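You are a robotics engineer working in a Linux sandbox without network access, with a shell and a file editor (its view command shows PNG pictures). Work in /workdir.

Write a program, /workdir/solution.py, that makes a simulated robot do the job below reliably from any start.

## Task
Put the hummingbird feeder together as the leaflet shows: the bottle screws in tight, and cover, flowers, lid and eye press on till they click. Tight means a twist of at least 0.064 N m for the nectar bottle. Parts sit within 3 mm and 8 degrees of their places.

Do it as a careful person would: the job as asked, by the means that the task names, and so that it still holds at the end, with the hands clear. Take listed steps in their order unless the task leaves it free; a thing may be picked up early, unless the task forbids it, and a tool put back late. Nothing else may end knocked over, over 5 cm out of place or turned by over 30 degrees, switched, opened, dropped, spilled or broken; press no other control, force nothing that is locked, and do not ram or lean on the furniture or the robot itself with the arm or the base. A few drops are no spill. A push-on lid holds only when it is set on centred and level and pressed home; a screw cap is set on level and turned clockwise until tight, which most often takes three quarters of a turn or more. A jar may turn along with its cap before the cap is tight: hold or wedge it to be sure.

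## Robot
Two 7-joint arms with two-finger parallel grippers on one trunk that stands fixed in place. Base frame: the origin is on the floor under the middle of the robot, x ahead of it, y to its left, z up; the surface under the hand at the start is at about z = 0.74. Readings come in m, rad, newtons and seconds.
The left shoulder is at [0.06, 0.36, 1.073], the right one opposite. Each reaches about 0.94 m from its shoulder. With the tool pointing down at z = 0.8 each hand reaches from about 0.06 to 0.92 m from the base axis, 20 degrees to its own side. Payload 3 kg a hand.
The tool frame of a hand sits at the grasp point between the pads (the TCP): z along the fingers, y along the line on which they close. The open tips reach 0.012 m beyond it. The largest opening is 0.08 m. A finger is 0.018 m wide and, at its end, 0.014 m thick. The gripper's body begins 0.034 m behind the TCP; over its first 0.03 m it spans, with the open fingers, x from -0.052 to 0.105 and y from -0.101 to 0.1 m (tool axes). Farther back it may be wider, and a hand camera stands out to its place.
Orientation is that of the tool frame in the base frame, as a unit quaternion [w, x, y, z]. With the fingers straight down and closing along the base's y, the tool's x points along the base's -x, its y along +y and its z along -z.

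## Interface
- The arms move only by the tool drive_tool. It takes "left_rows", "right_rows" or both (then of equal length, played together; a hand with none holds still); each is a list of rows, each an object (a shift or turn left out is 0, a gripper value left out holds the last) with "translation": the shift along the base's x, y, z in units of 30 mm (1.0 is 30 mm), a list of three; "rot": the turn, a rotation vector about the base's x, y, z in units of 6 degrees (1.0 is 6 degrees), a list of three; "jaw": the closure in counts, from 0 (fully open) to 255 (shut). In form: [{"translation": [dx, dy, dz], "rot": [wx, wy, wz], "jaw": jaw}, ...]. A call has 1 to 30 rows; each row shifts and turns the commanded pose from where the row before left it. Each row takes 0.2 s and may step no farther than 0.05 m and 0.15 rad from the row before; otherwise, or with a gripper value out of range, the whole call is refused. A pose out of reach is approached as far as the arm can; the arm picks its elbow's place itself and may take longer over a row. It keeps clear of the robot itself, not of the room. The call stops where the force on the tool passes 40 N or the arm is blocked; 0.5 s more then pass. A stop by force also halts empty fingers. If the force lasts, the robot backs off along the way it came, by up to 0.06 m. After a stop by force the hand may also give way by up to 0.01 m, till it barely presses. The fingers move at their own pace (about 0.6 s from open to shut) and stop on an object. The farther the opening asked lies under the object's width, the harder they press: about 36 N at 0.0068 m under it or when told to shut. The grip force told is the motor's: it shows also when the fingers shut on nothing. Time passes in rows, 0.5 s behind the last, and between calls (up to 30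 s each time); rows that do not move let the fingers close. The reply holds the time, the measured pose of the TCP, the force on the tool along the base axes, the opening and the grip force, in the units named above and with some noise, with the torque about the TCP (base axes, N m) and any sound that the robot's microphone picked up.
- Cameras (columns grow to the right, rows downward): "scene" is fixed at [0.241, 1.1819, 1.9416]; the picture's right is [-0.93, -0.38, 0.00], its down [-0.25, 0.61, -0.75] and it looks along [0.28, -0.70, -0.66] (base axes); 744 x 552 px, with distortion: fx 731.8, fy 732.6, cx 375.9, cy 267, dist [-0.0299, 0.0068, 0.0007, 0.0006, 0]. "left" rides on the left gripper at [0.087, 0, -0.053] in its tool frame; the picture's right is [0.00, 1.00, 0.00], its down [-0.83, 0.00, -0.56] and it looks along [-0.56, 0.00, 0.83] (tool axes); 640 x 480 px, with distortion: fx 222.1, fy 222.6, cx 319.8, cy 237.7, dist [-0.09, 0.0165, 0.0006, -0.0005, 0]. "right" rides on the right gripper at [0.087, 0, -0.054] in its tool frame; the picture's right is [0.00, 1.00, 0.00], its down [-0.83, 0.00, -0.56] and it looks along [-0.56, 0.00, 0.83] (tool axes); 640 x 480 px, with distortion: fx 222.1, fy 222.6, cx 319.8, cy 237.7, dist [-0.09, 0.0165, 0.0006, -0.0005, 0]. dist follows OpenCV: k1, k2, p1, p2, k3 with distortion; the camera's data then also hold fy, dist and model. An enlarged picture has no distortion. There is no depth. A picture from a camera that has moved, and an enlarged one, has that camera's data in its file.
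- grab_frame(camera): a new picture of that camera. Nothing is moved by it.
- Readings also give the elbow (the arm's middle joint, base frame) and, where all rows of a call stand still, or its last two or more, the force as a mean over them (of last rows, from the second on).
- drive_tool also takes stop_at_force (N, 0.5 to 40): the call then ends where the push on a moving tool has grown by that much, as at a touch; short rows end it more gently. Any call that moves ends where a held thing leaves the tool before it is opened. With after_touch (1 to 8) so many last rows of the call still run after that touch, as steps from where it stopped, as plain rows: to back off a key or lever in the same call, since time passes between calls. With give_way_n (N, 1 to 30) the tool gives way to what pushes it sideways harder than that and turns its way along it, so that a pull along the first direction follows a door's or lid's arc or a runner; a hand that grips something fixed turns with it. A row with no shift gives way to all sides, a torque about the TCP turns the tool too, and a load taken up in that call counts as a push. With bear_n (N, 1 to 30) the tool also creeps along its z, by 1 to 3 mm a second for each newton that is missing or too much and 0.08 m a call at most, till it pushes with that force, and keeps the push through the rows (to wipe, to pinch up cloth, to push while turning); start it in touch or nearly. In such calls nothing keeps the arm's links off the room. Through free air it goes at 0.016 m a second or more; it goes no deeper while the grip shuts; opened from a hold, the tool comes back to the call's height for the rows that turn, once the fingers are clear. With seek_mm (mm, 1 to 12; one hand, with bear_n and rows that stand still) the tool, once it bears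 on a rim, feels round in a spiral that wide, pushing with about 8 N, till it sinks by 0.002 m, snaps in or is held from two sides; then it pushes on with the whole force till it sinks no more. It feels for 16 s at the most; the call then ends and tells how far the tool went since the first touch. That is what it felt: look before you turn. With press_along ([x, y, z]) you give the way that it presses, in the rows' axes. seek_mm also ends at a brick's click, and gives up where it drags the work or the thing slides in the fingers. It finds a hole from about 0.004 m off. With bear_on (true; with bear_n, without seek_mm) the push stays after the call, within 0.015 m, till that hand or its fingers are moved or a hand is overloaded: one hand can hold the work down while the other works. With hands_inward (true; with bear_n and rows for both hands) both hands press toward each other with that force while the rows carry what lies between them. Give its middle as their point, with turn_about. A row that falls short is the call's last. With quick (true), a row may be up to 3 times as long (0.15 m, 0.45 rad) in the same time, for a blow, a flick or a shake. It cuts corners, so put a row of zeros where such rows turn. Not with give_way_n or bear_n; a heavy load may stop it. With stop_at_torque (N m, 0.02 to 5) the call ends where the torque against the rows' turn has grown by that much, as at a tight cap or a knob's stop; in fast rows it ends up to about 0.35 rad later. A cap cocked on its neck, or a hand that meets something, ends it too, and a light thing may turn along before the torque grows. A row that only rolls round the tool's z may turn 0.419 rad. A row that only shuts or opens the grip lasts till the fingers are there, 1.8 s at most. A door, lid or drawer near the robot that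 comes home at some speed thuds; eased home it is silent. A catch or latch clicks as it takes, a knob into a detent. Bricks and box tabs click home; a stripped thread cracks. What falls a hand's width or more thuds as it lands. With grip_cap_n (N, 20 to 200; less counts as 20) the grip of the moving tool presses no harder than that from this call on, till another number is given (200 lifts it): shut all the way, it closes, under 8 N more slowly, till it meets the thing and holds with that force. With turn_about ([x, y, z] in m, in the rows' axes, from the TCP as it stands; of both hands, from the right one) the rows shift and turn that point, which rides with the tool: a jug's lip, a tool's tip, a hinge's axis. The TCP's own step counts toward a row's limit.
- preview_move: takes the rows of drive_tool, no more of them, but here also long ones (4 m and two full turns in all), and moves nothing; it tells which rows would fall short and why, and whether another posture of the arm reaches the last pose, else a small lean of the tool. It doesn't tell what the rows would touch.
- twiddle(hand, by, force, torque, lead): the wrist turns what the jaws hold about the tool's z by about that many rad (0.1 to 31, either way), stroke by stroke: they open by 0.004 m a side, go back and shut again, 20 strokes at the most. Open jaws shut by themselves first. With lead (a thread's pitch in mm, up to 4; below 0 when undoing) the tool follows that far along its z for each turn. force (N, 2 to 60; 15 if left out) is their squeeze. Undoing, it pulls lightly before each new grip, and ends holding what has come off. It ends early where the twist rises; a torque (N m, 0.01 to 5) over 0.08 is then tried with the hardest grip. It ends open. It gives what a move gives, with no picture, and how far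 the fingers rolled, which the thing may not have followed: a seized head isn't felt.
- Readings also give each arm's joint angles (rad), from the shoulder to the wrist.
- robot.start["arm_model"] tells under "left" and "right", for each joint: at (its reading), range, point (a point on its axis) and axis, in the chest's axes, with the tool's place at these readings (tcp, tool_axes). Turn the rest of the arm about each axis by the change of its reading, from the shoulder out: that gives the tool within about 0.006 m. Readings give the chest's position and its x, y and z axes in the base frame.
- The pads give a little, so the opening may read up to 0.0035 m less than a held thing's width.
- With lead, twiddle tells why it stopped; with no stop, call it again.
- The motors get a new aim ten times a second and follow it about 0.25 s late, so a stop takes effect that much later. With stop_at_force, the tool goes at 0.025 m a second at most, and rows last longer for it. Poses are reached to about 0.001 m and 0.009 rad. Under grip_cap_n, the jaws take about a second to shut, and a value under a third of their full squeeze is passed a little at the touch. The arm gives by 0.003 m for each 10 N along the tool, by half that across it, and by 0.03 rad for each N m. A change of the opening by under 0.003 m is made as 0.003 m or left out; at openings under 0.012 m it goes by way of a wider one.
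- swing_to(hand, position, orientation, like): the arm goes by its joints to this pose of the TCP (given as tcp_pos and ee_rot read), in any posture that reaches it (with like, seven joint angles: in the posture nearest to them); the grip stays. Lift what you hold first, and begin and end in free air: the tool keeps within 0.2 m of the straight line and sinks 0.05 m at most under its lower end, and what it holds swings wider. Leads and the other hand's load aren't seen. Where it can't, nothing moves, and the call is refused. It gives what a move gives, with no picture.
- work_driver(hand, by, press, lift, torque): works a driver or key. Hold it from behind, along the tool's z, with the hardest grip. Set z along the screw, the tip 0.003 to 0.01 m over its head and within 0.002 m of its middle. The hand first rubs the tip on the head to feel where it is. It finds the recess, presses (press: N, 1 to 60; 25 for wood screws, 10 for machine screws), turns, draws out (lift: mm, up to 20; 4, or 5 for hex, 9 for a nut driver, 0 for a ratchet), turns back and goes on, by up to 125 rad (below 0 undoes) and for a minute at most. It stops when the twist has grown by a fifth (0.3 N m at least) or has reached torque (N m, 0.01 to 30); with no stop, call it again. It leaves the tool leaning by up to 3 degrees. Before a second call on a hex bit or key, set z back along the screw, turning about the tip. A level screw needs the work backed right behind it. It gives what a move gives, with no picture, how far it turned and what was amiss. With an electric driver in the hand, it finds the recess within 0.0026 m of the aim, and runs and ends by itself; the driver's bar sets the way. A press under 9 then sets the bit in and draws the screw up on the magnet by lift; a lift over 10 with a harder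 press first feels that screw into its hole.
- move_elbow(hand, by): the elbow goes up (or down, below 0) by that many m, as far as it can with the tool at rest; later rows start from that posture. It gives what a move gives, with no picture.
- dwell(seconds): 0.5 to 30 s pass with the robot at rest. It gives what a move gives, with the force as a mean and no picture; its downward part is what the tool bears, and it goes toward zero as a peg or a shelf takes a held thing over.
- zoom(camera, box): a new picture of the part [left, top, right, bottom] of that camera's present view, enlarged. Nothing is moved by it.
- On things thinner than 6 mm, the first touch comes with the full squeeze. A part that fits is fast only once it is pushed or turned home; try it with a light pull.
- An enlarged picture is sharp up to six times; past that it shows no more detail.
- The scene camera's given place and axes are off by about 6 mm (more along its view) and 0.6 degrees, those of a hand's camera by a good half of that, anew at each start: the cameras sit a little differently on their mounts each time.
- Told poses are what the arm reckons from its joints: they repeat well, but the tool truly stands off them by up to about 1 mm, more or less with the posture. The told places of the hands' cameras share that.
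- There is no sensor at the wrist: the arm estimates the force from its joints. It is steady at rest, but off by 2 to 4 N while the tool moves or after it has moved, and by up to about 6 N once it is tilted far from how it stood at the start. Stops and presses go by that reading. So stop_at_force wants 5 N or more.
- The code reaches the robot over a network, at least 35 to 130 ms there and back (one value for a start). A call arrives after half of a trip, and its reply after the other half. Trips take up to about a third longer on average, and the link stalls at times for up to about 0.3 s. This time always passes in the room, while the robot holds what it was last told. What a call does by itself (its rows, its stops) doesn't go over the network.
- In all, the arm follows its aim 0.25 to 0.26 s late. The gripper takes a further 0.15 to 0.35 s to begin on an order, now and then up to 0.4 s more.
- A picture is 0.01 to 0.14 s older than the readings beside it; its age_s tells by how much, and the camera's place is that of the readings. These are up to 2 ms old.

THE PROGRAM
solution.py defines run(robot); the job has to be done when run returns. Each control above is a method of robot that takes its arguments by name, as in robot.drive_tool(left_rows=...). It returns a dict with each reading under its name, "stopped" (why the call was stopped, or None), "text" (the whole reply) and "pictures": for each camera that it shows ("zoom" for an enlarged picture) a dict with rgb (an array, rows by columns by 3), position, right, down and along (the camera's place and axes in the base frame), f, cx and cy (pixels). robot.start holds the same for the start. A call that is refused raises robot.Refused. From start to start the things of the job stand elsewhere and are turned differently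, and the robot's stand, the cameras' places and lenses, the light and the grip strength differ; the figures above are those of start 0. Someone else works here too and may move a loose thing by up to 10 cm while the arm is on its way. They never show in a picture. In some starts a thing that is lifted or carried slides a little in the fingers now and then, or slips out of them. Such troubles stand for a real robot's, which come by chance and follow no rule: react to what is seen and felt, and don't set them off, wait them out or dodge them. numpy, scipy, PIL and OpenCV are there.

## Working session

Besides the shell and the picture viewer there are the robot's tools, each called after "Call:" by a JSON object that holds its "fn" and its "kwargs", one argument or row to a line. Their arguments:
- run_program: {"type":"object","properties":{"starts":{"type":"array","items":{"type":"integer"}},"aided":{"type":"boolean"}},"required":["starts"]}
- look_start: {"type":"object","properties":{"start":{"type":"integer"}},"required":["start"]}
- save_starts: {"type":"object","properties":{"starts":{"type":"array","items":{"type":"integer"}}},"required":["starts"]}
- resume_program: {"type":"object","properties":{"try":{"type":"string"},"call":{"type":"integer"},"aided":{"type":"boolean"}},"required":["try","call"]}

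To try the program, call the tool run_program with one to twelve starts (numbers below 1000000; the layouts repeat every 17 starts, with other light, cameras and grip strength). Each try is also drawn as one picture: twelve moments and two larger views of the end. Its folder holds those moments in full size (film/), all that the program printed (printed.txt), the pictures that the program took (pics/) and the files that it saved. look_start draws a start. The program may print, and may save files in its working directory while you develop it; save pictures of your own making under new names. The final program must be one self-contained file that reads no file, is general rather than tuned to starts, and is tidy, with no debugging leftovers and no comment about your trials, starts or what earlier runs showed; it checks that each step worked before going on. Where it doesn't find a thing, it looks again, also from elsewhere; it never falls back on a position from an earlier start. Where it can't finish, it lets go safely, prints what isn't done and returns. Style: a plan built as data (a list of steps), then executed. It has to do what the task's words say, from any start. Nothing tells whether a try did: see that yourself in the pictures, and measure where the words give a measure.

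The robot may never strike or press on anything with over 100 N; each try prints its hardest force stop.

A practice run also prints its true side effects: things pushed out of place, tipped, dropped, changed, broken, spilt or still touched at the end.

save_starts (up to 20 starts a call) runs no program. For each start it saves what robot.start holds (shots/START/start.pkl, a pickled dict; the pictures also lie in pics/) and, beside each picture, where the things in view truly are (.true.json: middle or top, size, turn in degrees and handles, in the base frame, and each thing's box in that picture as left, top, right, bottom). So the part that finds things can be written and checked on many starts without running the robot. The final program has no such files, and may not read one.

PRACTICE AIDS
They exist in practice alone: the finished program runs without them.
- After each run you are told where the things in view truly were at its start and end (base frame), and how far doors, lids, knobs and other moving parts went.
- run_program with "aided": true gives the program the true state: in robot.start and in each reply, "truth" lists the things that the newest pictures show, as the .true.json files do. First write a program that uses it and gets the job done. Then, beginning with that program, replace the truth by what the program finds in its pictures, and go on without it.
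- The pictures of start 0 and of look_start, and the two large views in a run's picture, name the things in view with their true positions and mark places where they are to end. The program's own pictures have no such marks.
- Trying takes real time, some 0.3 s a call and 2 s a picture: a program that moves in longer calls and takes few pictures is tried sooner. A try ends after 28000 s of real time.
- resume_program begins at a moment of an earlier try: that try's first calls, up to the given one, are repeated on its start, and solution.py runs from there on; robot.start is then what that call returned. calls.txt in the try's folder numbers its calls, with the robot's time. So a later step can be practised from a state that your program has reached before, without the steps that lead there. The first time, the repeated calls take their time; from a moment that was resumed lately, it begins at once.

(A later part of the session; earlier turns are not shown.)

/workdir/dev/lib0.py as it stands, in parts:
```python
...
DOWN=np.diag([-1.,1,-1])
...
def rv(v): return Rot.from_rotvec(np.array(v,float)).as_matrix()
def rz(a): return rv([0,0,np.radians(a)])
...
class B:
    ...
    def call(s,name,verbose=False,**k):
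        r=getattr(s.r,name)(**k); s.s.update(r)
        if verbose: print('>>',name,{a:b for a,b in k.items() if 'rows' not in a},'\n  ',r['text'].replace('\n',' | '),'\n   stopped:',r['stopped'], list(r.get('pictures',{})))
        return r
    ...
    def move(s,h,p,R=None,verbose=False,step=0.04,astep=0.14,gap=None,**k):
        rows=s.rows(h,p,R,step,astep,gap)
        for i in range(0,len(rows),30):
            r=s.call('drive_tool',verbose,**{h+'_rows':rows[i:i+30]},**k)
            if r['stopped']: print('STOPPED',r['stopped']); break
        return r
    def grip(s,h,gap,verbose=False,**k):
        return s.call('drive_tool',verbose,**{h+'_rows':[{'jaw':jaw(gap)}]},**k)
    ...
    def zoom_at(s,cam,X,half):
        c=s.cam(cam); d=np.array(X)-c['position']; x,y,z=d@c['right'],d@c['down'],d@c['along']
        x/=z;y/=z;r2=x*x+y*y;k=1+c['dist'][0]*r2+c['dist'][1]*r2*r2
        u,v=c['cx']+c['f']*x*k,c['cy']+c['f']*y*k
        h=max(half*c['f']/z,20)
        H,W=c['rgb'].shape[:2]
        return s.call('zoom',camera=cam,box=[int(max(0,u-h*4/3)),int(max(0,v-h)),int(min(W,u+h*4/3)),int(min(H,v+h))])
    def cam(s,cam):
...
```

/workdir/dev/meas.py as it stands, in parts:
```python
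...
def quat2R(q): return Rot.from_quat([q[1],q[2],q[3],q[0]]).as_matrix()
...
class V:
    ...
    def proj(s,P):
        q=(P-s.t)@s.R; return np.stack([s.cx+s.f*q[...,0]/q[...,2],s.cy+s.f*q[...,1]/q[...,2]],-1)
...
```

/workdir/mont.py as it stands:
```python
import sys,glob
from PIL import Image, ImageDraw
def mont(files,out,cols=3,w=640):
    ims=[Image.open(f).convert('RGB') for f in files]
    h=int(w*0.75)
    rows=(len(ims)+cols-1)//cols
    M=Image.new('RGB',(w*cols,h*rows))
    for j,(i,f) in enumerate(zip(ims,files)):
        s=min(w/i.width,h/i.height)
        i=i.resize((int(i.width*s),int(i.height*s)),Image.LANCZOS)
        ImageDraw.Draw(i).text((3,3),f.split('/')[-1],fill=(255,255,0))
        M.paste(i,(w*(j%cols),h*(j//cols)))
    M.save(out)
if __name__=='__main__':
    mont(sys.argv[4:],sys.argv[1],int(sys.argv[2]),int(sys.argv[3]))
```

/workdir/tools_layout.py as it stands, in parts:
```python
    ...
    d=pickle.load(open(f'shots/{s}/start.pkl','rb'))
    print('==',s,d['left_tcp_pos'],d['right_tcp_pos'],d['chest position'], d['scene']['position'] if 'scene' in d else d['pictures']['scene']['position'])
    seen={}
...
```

Call:
{"fn": "run_program", "kwargs": {
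  "starts": [4],
  "aided": true
}}

```text
start 4: the program ran to its end; ended at 63 s after 59 calls; force stops 0; side effects: none; picture: runs/005_start4/film.png
truly, at the start (base frame, m): feeder basin middle [0.699, 0.156, 0.754], turned -94.0 degrees; float valve middle [0.614, 0.415, 0.751], turned 0.0 degrees; feeder cover middle [0.768, 0.411, 0.757], turned 99.0 degrees; feeder flower middle [0.637, 0.025, 0.752], turned 7.0 degrees; feeder flower middle [0.584, -0.212, 0.752], turned -128.0 degrees; feeder flower middle [0.824, 0.042, 0.752], turned -161.0 degrees; feeder flower middle [0.57, -0.097, 0.752], turned 90.0 degrees; feeder flower middle [0.825, -0.235, 0.752], turned -44.0 degrees; nectar bottle middle [0.876, 0.14, 0.766], turned 97.0 degrees; bottle lid middle [0.558, 0.285, 0.751], turned 91.0 degrees; hanging eye middle [0.542, -0.033, 0.747], turned 28.0 degrees; parts board middle [0.67, -0.105, 0.751], turned -90.0 degrees; parts board middle [0.82, -0.075, 0.751], turned -90.0 degrees
truly, at the end (base frame, m): feeder basin middle [0.702, 0.157, 0.754], turned -94.0 degrees; float valve middle [0.702, 0.156, 0.755], turned 3.0 degrees; feeder cover middle [0.702, 0.157, 0.777], turned 100.0 degrees; feeder flower middle [0.665, 0.162, 0.782], turned -26.0 degrees; feeder flower middle [0.584, -0.212, 0.752], turned -128.0 degrees; feeder flower middle [0.824, 0.042, 0.752], turned -161.0 degrees; feeder flower middle [0.57, -0.097, 0.752], turned 90.0 degrees; feeder flower middle [0.825, -0.235, 0.752], turned -44.0 degrees; nectar bottle middle [0.876, 0.14, 0.766], turned 97.0 degrees; bottle lid middle [0.558, 0.285, 0.751], turned 91.0 degrees; hanging eye middle [0.542, -0.033, 0.747], turned 28.0 degrees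; parts board middle [0.67, -0.105, 0.751], turned -90.0 degrees; parts board middle [0.82, -0.075, 0.751], turned -90.0 degrees; leaflet middle [1.05, 0.048, 0.873], turned -90.0 degrees
34, 0.13, 0.19] gap=0.0411 g=29.9 stop=None [] []
[bear 15] t=31.8 p=[0.7011, 0.1565, 0.7909] F=[-4.2, 3.3, 14.0] M=[-0.19, 0.09, 0.15] gap=0.0411 g=30.0 stop=None [] []
[bear 20] t=33.4 p=[0.7013, 0.1564, 0.7907] F=[-6.6, 4.0, 19.4] M=[-0.2, 0.08, 0.16] gap=0.0411 g=29.6 stop=None [] []
[bear 25] t=34.9 p=[0.7017, 0.1558, 0.7896] F=[-8.1, 3.8, 23.5] M=[-0.13, 0.07, 0.12] gap=0.0411 g=30.5 stop=None ['heard: snap'] ['heard']
[bear 30] t=36.5 p=[0.7022, 0.156, 0.7881] F=[-7.2, 2.2, 28.8] M=[0.06, 0.14, 0.05] gap=0.0411 g=30.1 stop=None [] []
   truth: [('basin', [0.701, 0.156, 0.754], -94.0, 0), ('cover', [0.701, 0.156, 0.777], 100.0, 0)]
[open] t=38.7 p=[0.7033, 0.1562, 0.7883] F=[-1.1, 1.9, 0.2] M=[-0.19, -0.07, 0.13] gap=0.0603 g=0.0 stop=None [] []
[grip flower] t=44.6 p=[0.6376, 0.0249, 0.7655] F=[-0.3, 0.9, -0.4] M=[-0.14, -0.03, -0.01] gap=0.0225 g=30.1 stop=None [] []
STOPPED stopped in row 4 (left hand): the force on the tool changed by as much as was asked; the commanded pose now lies on the row's line, as far along as the tool got
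[flower down] t=51.1 p=[0.657, 0.1633, 0.8007] F=[-2.1, 1.3, -0.2] M=[-0.27, -0.25, 0.17] gap=0.0225 g=29.9 stop=stopped in row 4 (left hand): the force on the tool changed by as much as was asked; the commanded pose now lies on the row's line, as far along as the tool got ["stopped in row 4 (left hand): the force on the tool changed by as much as was asked; the commanded pose now lies on the row's line, as far along as the tool got"] []
[bear 8] t=52.8 p=[0.6576, 0.1636, 0.8006] F=[-2.6, 1.3, 8.7] M=[-0.28, -0.17, 0.14] gap=0.0225 g=30.1 stop=None [] []
[bear 12] t=54.4 p=[0.6576, 0.1636, 0.8006] F=[-3.5, 1.6, 10.9] M=[-0.25, -0.16, 0.15] gap=0.0225 g=29.9 stop=None [] []
[bear 16] t=55.9 p=[0.6587, 0.1632, 0.8004] F=[-4.2, 2.4, 15.2] M=[-0.28, -0.09, 0.15] gap=0.0225 g=29.8 stop=None [] []
[bear 20] t=57.5 p=[0.6598, 0.1629, 0.8001] F=[-1.8, 3.2, 19.6] M=[-0.26, -0.02, 0.15] gap=0.0225 g=29.5 stop=None [] []
[bear 25] t=59.1 p=[0.6619, 0.1628, 0.7986] F=[1.1, 2.4, 24.4] M=[-0.24, -0.11, 0.16] gap=0.0225 g=29.6 stop=None [] []
[open] t=61.3 p=[0.6619, 0.1629, 0.7984] F=[-1.1, 1.7, 0.8] M=[-0.28, -0.1, 0.13] gap=0.0327 g=0.0 stop=None [] []
   truth: [('basin', [0.702, 0.157, 0.754], -94.0, 0), ('flower', [0.665, 0.162, 0.782], -26.0, 36), ('flower', [0.584, -0.212, 0.752], -128.0, 0), ('flower', [0.824, 0.042, 0.752], -161.0, 0), ('flower', [0.57, -0.097, 0.752], 90.0, 0), ('flower', [0.825, -0.235, 0.752], -44.0, 0)]
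```

```bash
cd /workdir; d=$(ls -d runs/* | tail -1); echo $d; cut -c1-700 $d/printed.txt; python3 mont.py /tmp/a.png 4 480 $d/pics/*zoom.png
```

```text
runs/005_start4
[grip valve] t=8.3 p=[0.6153, 0.415, 0.758] F=[-1.3, 2.8, 0.6] M=[-0.25, -0.11, 0.03] gap=0.0225 g=30.1 stop=None [] []
STOPPED stopped in row 7 (left hand): the force on the tool changed by as much as was asked; the commanded pose now lies on the row's line, as far along as the tool got
[valve down] t=14.2 p=[0.6991, 0.1567, 0.7676] F=[-0.7, 0.7, 1.3] M=[-0.11, -0.01, 0.14] gap=0.0225 g=29.9 stop=stopped in row 7 (left hand): the force on the tool changed by as much as was asked; the commanded pose now lies on the row's line, as far along as the tool got ["stopped in row 7 (left hand): the force on the tool changed by as much as was asked; the commanded pose now lies on the row's line, as far along as the tool got"] []
[open] t=15.4 p=[0.6989, 0.1569, 0.7677] F=[-0.5, 0.6, 2.2] M=[-0.09, -0.05, 0.12] gap=0.0354 g=0.0 stop=None [] []
   truth: [('basin', [0.699, 0.156, 0.754], -94.0, 0), ('valve', [0.699, 0.156, 0.755], 3.0, 0)]
[grip cover] t=21.5 p=[0.7683, 0.4114, 0.7698] F=[1.3, 0.8, -0.1] M=[-0.08, 0.07, 0.06] gap=0.0411 g=29.6 stop=None [] []
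STOPPED stopped in row 12 (left hand): the force on the tool changed by as much as was asked; the commanded pose now lies on the row's line, as far along as the tool got
[cover down] t=28.4 p=[0.6997, 0.1567, 0.791] F=[-1.1, 4.2, -0.6] M=[-0.36, -0.01, 0.18] gap=0.0411 g=30.1 stop=stopped in row 12 (left hand): the force on the tool changed by as much as was asked; the commanded pose now lies on the row's line, as far along as the tool got ["stopped in row 12 (left hand): the force on the tool changed by as much as was asked; the commanded pose now lies on the row's line, as far along as the tool got"] []
   truth: [('basin', [0.699, 0.157, 0.754], -94.0, 0), ('cover', [0.699, 0.157, 0.778], 99.0, 0)]
[bear 10] t=30.2 p=[0.7002, 0.1566, 0.7908] F=[-1.5, 4.2, 7.7] M=[-0.34, 0.13, 0.19] gap=0.0411 g=29.9 stop=None [] []
[bear 15] t=31.8 p=[0.7011, 0.1565, 0.7909] F=[-4.2, 3.3, 14.0] M=[-0.19, 0.09, 0.15] gap=0.0411 g=30.0 stop=None [] []
[bear 20] t=33.4 p=[0.7013, 0.1564, 0.7907] F=[-6.6, 4.0, 19.4] M=[-0.2, 0.08, 0.16] gap=0.0411 g=29.6 stop=None [] []
[bear 25] t=34.9 p=[0.7017, 0.1558, 0.7896] F=[-8.1, 3.8, 23.5] M=[-0.13, 0.07, 0.12] gap=0.0411 g=30.5 stop=None ['heard: snap'] ['heard']
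[bear 30] t=36.5 p=[0.7022, 0.156, 0.7881] F=[-7.2, 2.2, 28.8] M=[0.06, 0.14, 0.05] gap=0.0411 g=30.1 stop=None [] []
   truth: [('basin', [0.701, 0.156, 0.754], -94.0, 0), ('cover', [0.701, 0.156, 0.777], 100.0, 0)]
[open] t=38.7 p=[0.7033, 0.1562, 0.7883] F=[-1.1, 1.9, 0.2] M=[-0.19, -0.07, 0.13] gap=0.0603 g=0.0 stop=None [] []
[grip flower] t=44.6 p=[0.6376, 0.0249, 0.7655] F=[-0.3, 0.9, -0.4] M=[-0.14, -0.03, -0.01] gap=0.0225 g=30.1 stop=None [] []
STOPPED stopped in row 4 (left hand): the force on the tool changed by as much as was asked; the commanded pose now lies on the row's line, as far along as the tool got
[flower down] t=51.1 p=[0.657, 0.1633, 0.8007] F=[-2.1, 1.3, -0.2] M=[-0.27, -0.25, 0.17] gap=0.0225 g=29.9 stop=stopped in row 4 (left hand): the force on the tool changed by as much as was asked; the commanded pose now lies on the row's line, as far along as the tool got ["stopped in row 4 (left hand): the force on the tool changed by as much as was asked; the commanded pose now lies on the row's line, as far along as the tool got"] []
[bear 8] t=52.8 p=[0.6576, 0.1636, 0.8006] F=[-2.6, 1.3, 8.7] M=[-0.28, -0.17, 0.14] gap=0.0225 g=30.1 stop=None [] []
[bear 12] t=54.4 p=[0.6576, 0.1636, 0.8006] F=[-3.5, 1.6, 10.9] M=[-0.25, -0.16, 0.15] gap=0.0225 g=29.9 stop=None [] []
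[bear 16] t=55.9 p=[0.6587, 0.1632, 0.8004] F=[-4.2, 2.4, 15.2] M=[-0.28, -0.09, 0.15] gap=0.0225 g=29.8 stop=None [] []
[bear 20] t=57.5 p=[0.6598, 0.1629, 0.8001] F=[-1.8, 3.2, 19.6] M=[-0.26, -0.02, 0.15] gap=0.0225 g=29.5 stop=None [] []
[bear 25] t=59.1 p=[0.6619, 0.1628, 0.7986] F=[1.1, 2.4, 24.4] M=[-0.24, -0.11, 0.16] gap=0.0225 g=29.6 stop=None [] []
[open] t=61.3 p=[0.6619, 0.1629, 0.7984] F=[-1.1, 1.7, 0.8] M=[-0.28, -0.1, 0.13] gap=0.0327 g=0.0 stop=None [] []
   truth: [('basin', [0.702, 0.157, 0.754], -94.0, 0), ('flower', [0.665, 0.162, 0.782], -26.0, 36), ('flower', [0.584, -0.212, 0.752], -128.0, 0), ('flower', [0.824, 0.042, 0.752], -161.0, 0), ('flower', [0.57, -0.097, 0.752], 90.0, 0), ('flower', [0.825, -0.235, 0.752], -44.0, 0)]
```

View /tmp/a.png

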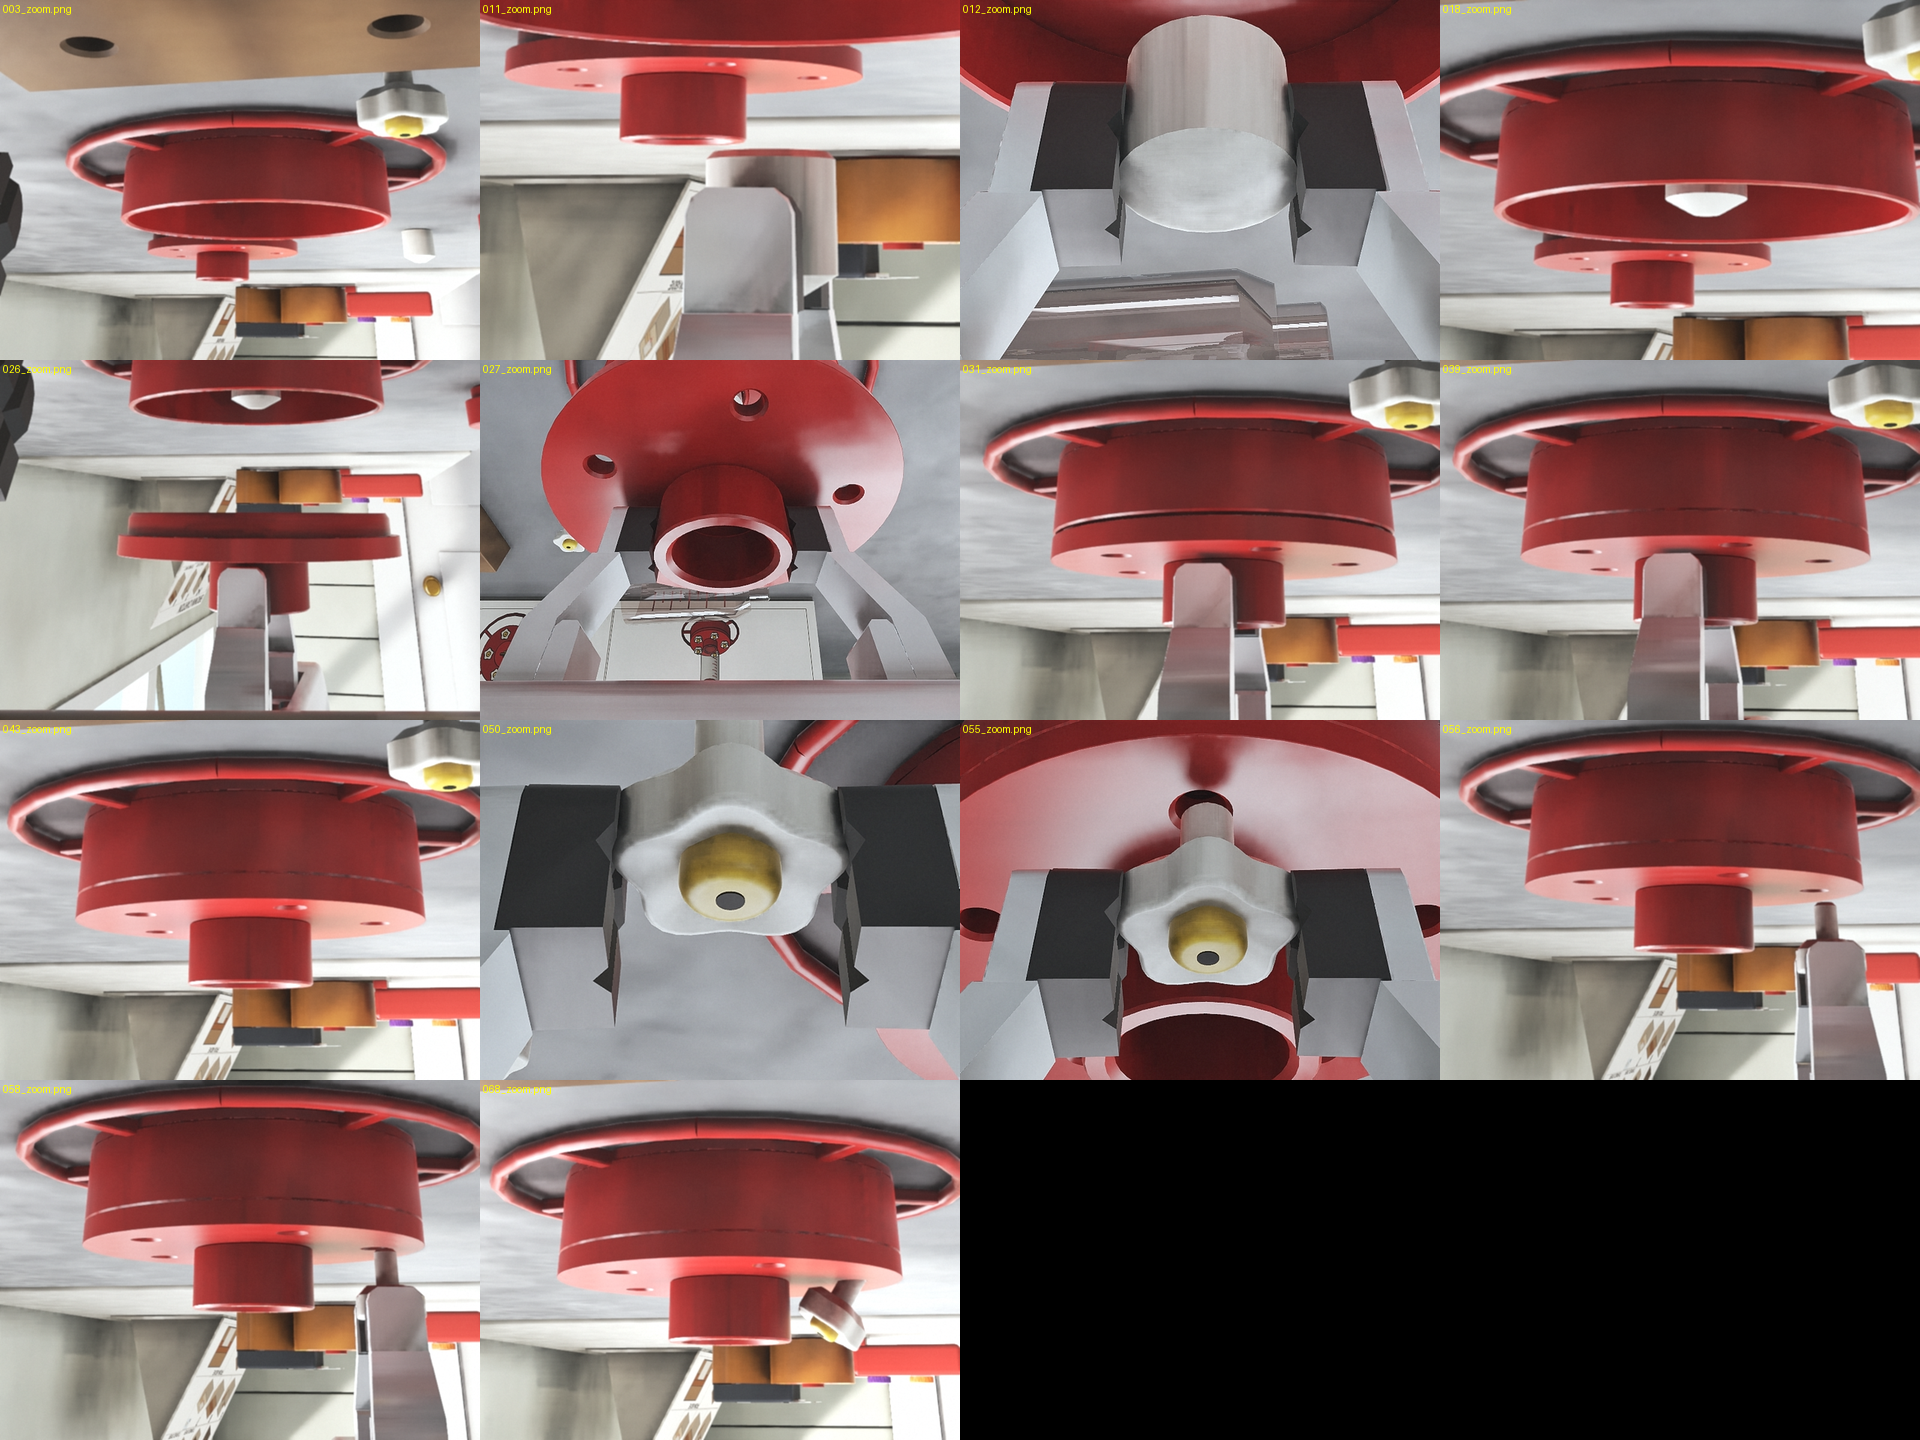

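```bash
cd /workdir; cat > dev/e4.py <<'E'
def run(robot):
    b=B(robot); b.cam('left')
    data=[]
    def snap(tag,h,X,half):
        b.call('dwell',seconds=0.5); r=b.zoom_at(h,X,half); keep(tag,h,r,X)
    def keep(tag,h,r,X=None):
        p=r['pictures']['zoom']
        data.append(dict(tag=tag,hand=h,pic=p,tcp=b.s[h+'_tcp_pos'],rot=b.s[h+'_ee_rot'],gap=b.s[h+'_finger_gap'],X=X,state={k:v for k,v in b.s.items() if k not in('pictures','truth')}))
    T={t['name']:t for t in b.truth}; truth=b.truth
    b.move('right',[0.5,-0.45,1.0],DOWN)
    b.move('left',[0.60,0.6,0.86],DOWN)
    for g in (0.0,0.03,0.08):
        b.grip('left',g); b.call('dwell',seconds=0.5)
        keep('fing','left',b.call('zoom',camera='left',box=[180,240,460,450]))
        if g<0.01: keep('fing','left',b.call('zoom',camera='left',box=[240,290,400,410]))
    c=np.array(T['feeder cover']['centre'])
    b.move('left',[0.62,0.45,0.93],DOWN)
    for yaw,tx,ty,hh in [(0,0,0,.08),(0,0,0,.14),(60,0,0,.08),(110,0,0,.08),(60,0,25,.1),(0,0,25,.1),(-60,0,0,.08),(-120,0,0,.08),(-170,0,0,.1),(-60,25,0,.1),(0,25,0,.1),(0,0,-25,.1),(0,-25,0,.1)]:
        R=rv(np.radians([tx,ty,0]))@rz(yaw)@DOWN
        b.move('left',c-R@np.array([0.02,0,hh]),R); snap('cover','left',c,0.07)
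    b.move('left',[0.62,0.3,0.93],DOWN)
    done=set()
    for t in truth:
        c=np.array(t['centre']); half={'feeder basin':0.1,'float valve':0.02,'bottle lid':0.04,'feeder flower':0.02,'hanging eye':0.035,'nectar bottle':0.07}.get(t['name'])
        if half is None or np.hypot(*(c[:2]-[0.06,0.36]))>0.76 or t['name'] in done: continue
        done.add(t['name'])
        for yaw,off,hh in [(0,0.087,0.07),(0,0,0.07),(40,-0.05,0.045),(90,-0.03,0.06),(0,-0.1,0.05),(-70,-0.06,0.05),(-130,0.0,0.07)]:
            R=rz(yaw)@DOWN
            b.move('left',c-R@np.array([off,0,hh+(0.05 if half>0.06 else 0)]),R); snap(t['name'],'left',c,half)
        b.move('left',[0.62,0.3,0.93],DOWN)
    if abs(T['feeder cover']['centre'][0]-0.632)<0.002:
        R=rv(np.radians([-56,0,0]))@rz(-90)@DOWN
        b.move('left',[0.6,0.25,1.0],rz(-90)@DOWN); b.move('left',[0.6,0.2,1.1],R)
        for yaw in (0,90,180):
            b.move('right',[0.6,-0.2,0.97],rz(yaw*0.5)@DOWN); b.move('right',[0.6,-0.2,0.97],rz(yaw)@DOWN); snap('hand','left',[0.6,-0.2,1.09],0.19)
    pickle.dump(data,open('data.pkl','wb'))
E
cat dev/lib0.py dev/e4.py > solution.py
```

```text
(no output)
```

Call:
{"fn": "run_program", "kwargs": {
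  "starts": [12,15,9],
  "aided": true
}}

```text
start 12: the program ran to its end; ended at 131 s after 111 calls; force stops 0; side effects: none; picture: runs/006_start12/film.png
truly, at the start (base frame, m): feeder basin middle [0.838, 0.201, 0.754], turned 58.0 degrees; float valve middle [0.828, 0.405, 0.751], turned 21.0 degrees; feeder cover middle [0.632, 0.239, 0.757], turned 173.0 degrees; feeder flower middle [0.605, -0.041, 0.752], turned 27.0 degrees; feeder flower middle [0.685, 0.096, 0.752], turned -146.0 degrees; feeder flower middle [0.714, -0.194, 0.752], turned -167.0 degrees; feeder flower middle [0.614, 0.046, 0.752], turned -163.0 degrees; feeder flower middle [0.651, -0.18, 0.752], turned 146.0 degrees; nectar bottle middle [0.908, -0.184, 0.766], turned -13.0 degrees; bottle lid middle [0.692, 0.449, 0.751], turned -73.0 degrees; hanging eye middle [0.802, 0.057, 0.747], turned -163.0 degrees; parts board middle [0.72, -0.055, 0.751], turned -90.0 degrees
truly, at the end (base frame, m): feeder basin middle [0.838, 0.201, 0.754], turned 58.0 degrees; float valve middle [0.828, 0.405, 0.751], turned 21.0 degrees; feeder cover middle [0.632, 0.239, 0.757], turned 173.0 degrees; feeder flower middle [0.605, -0.041, 0.752], turned 27.0 degrees; feeder flower middle [0.685, 0.096, 0.752], turned -146.0 degrees; feeder flower middle [0.714, -0.194, 0.752], turned -167.0 degrees; feeder flower middle [0.614, 0.046, 0.752], turned -163.0 degrees; feeder flower middle [0.651, -0.18, 0.752], turned 146.0 degrees; nectar bottle middle [0.908, -0.184, 0.766], turned -13.0 degrees; bottle lid middle [0.692, 0.449, 0.751], turned -73.0 degrees; hanging eye middle [0.802, 0.057, 0.747], turned -163.0 degrees; parts board middle [0.72, -0.055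, 0.751], turned -90.0 degrees; parts board middle [0.87, -0.025, 0.751], turned -90.0 degrees

start 15: the program ran to its end; ended at 146 s after 119 calls; force stops 0; side effects: none; picture: runs/006_start15/film.png
truly, at the start (base frame, m): feeder basin middle [0.634, 0.12, 0.754], turned 178.0 degrees; float valve middle [0.677, 0.405, 0.751], turned 37.0 degrees; feeder cover middle [0.766, 0.294, 0.757], turned 88.0 degrees; feeder flower middle [0.611, -0.029, 0.752], turned 47.0 degrees; feeder flower middle [0.689, -0.281, 0.752], turned -99.0 degrees; feeder flower middle [0.562, -0.176, 0.752], turned 152.0 degrees; feeder flower middle [0.856, 0.049, 0.752], turned -164.0 degrees; feeder flower middle [0.576, -0.271, 0.752], turned 172.0 degrees; nectar bottle middle [0.825, -0.257, 0.766], turned -18.0 degrees; bottle lid middle [0.826, 0.13, 0.751], turned -39.0 degrees; hanging eye middle [0.733, -0.034, 0.747], turned -144.0 degrees; parts board middle [0.67, -0.155, 0.751], turned -90.0 degrees; parts board middle [0.82, -0.125, 0.751], turned -90.0 degrees
truly, at the end (base frame, m): feeder basin middle [0.634, 0.12, 0.754], turned 178.0 degrees; float valve middle [0.677, 0.405, 0.751], turned 37.0 degrees; feeder cover middle [0.766, 0.294, 0.757], turned 88.0 degrees; feeder flower middle [0.611, -0.029, 0.752], turned 47.0 degrees; feeder flower middle [0.689, -0.281, 0.752], turned -99.0 degrees; feeder flower middle [0.562, -0.176, 0.752], turned 152.0 degrees; feeder flower middle [0.856, 0.049, 0.752], turned -164.0 degrees; feeder flower middle [0.576, -0.271, 0.752], turned 172.0 degrees; nectar bottle middle [0.825, -0.257, 0.766], turned -18.0 degrees; bottle lid middle [0.826, 0.13, 0.751], turned -39.0 degrees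; hanging eye middle [0.733, -0.034, 0.747], turned -144.0 degrees; parts board middle [0.67, -0.155, 0.751], turned -90.0 degrees; leaflet middle [1.055, 0.227, 0.873], turned -92.0 degrees

start 9: the program ran to its end; ended at 174 s after 141 calls; force stops 1, the hardest at 40 N; side effects: none; picture: runs/006_start9/film.png
truly, at the start (base frame, m): feeder basin middle [0.833, 0.069, 0.754], turned 163.0 degrees; float valve middle [0.667, 0.04, 0.751], turned 99.0 degrees; feeder cover middle [0.846, 0.3, 0.757], turned 144.0 degrees; feeder flower middle [0.553, -0.103, 0.752], turned -27.0 degrees; feeder flower middle [0.638, 0.229, 0.752], turned -114.0 degrees; feeder flower middle [0.569, 0.116, 0.752], turned 148.0 degrees; feeder flower middle [0.755, -0.254, 0.752], turned 44.0 degrees; feeder flower middle [0.652, 0.115, 0.752], turned -106.0 degrees; nectar bottle middle [0.563, -0.003, 0.766], turned 12.0 degrees; bottle lid middle [0.666, 0.296, 0.751], turned -96.0 degrees; hanging eye middle [0.572, -0.231, 0.747], turned 42.0 degrees; parts board middle [0.67, -0.155, 0.751], turned -90.0 degrees; parts board middle [0.82, -0.125, 0.751], turned -90.0 degrees
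truly, at the end (base frame, m): feeder basin middle [0.833, 0.069, 0.754], turned 163.0 degrees; float valve middle [0.667, 0.04, 0.751], turned 99.0 degrees; feeder cover middle [0.846, 0.3, 0.757], turned 144.0 degrees; feeder flower middle [0.553, -0.103, 0.752], turned -27.0 degrees; feeder flower middle [0.638, 0.229, 0.752], turned -114.0 degrees; feeder flower middle [0.569, 0.116, 0.752], turned 148.0 degrees; feeder flower middle [0.755, -0.254, 0.752], turned 44.0 degrees; feeder flower middle [0.652, 0.115, 0.752], turned -106.0 degrees; nectar bottle middle [0.545, 0.003, 0.765], turned 97.0 degrees; bottle lid middle [0.666, 0.296, 0.751], turned -96.0 degrees; hanging eye middle [0.572, -0.231, 0.747], turned 42.0 degrees; parts board middle [0.67, -0.155, 0.751], turned -90.0 degrees
STOPPED stopped in row 3 (left hand): the force on the tool passed its limit at 40 N (the readings are from after the stop); the commanded pose is now the measured one
```

```bash
cd /workdir/dev; cat > m3.py <<'E'
from meas import *
D=pickle.load(open('../runs/006_start12/data.pkl','rb'))
out=[]
for d in D:
    if d['tag']!='hand': continue
    v=V(d); st=d['state']; R=quat2R(st['right_ee_rot']); t=np.array(st['right_tcp_pos'])
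    k=0 if abs(R[1,1])>0.7 else 1
    a,z=np.meshgrid(np.arange(-0.14,0.14,0.0005),np.arange(-0.30,0.03,0.0005))
    P=t+a[...,None]*R[:,k]+z[...,None]*R[:,2]; uv=v.proj(P).astype(np.float32)
    im=cv2.remap(v.img,uv[...,0],uv[...,1],cv2.INTER_LINEAR).astype(np.uint8)
    for g in np.arange(-120,121,20):
        x=int((g+140)*2); cv2.line(im,(x,0),(x,660),(255,255,0) if g else (255,0,0),1); cv2.putText(im,str(g),(x-12,655),0,0.35,(0,255,0))
    for g in np.arange(-280,21,20):
        y=int((g+300)*2); cv2.line(im,(0,y),(560,y),(255,255,0) if g else (255,0,0),1); cv2.putText(im,str(g),(2,y-2),0,0.35,(0,255,0))
    print('xy'[k],(v.t-t)@R)
    out.append(im)
cv2.imwrite('/tmp/a.png',np.hstack(out)[...,::-1])
E
python3 m3.py
```

```text
x [-3.000e-04  4.911e-01 -8.810e-02]
y [-0.49187362 -0.00057362 -0.08969671]
x [-0.00104159 -0.49192048 -0.08988254]
```

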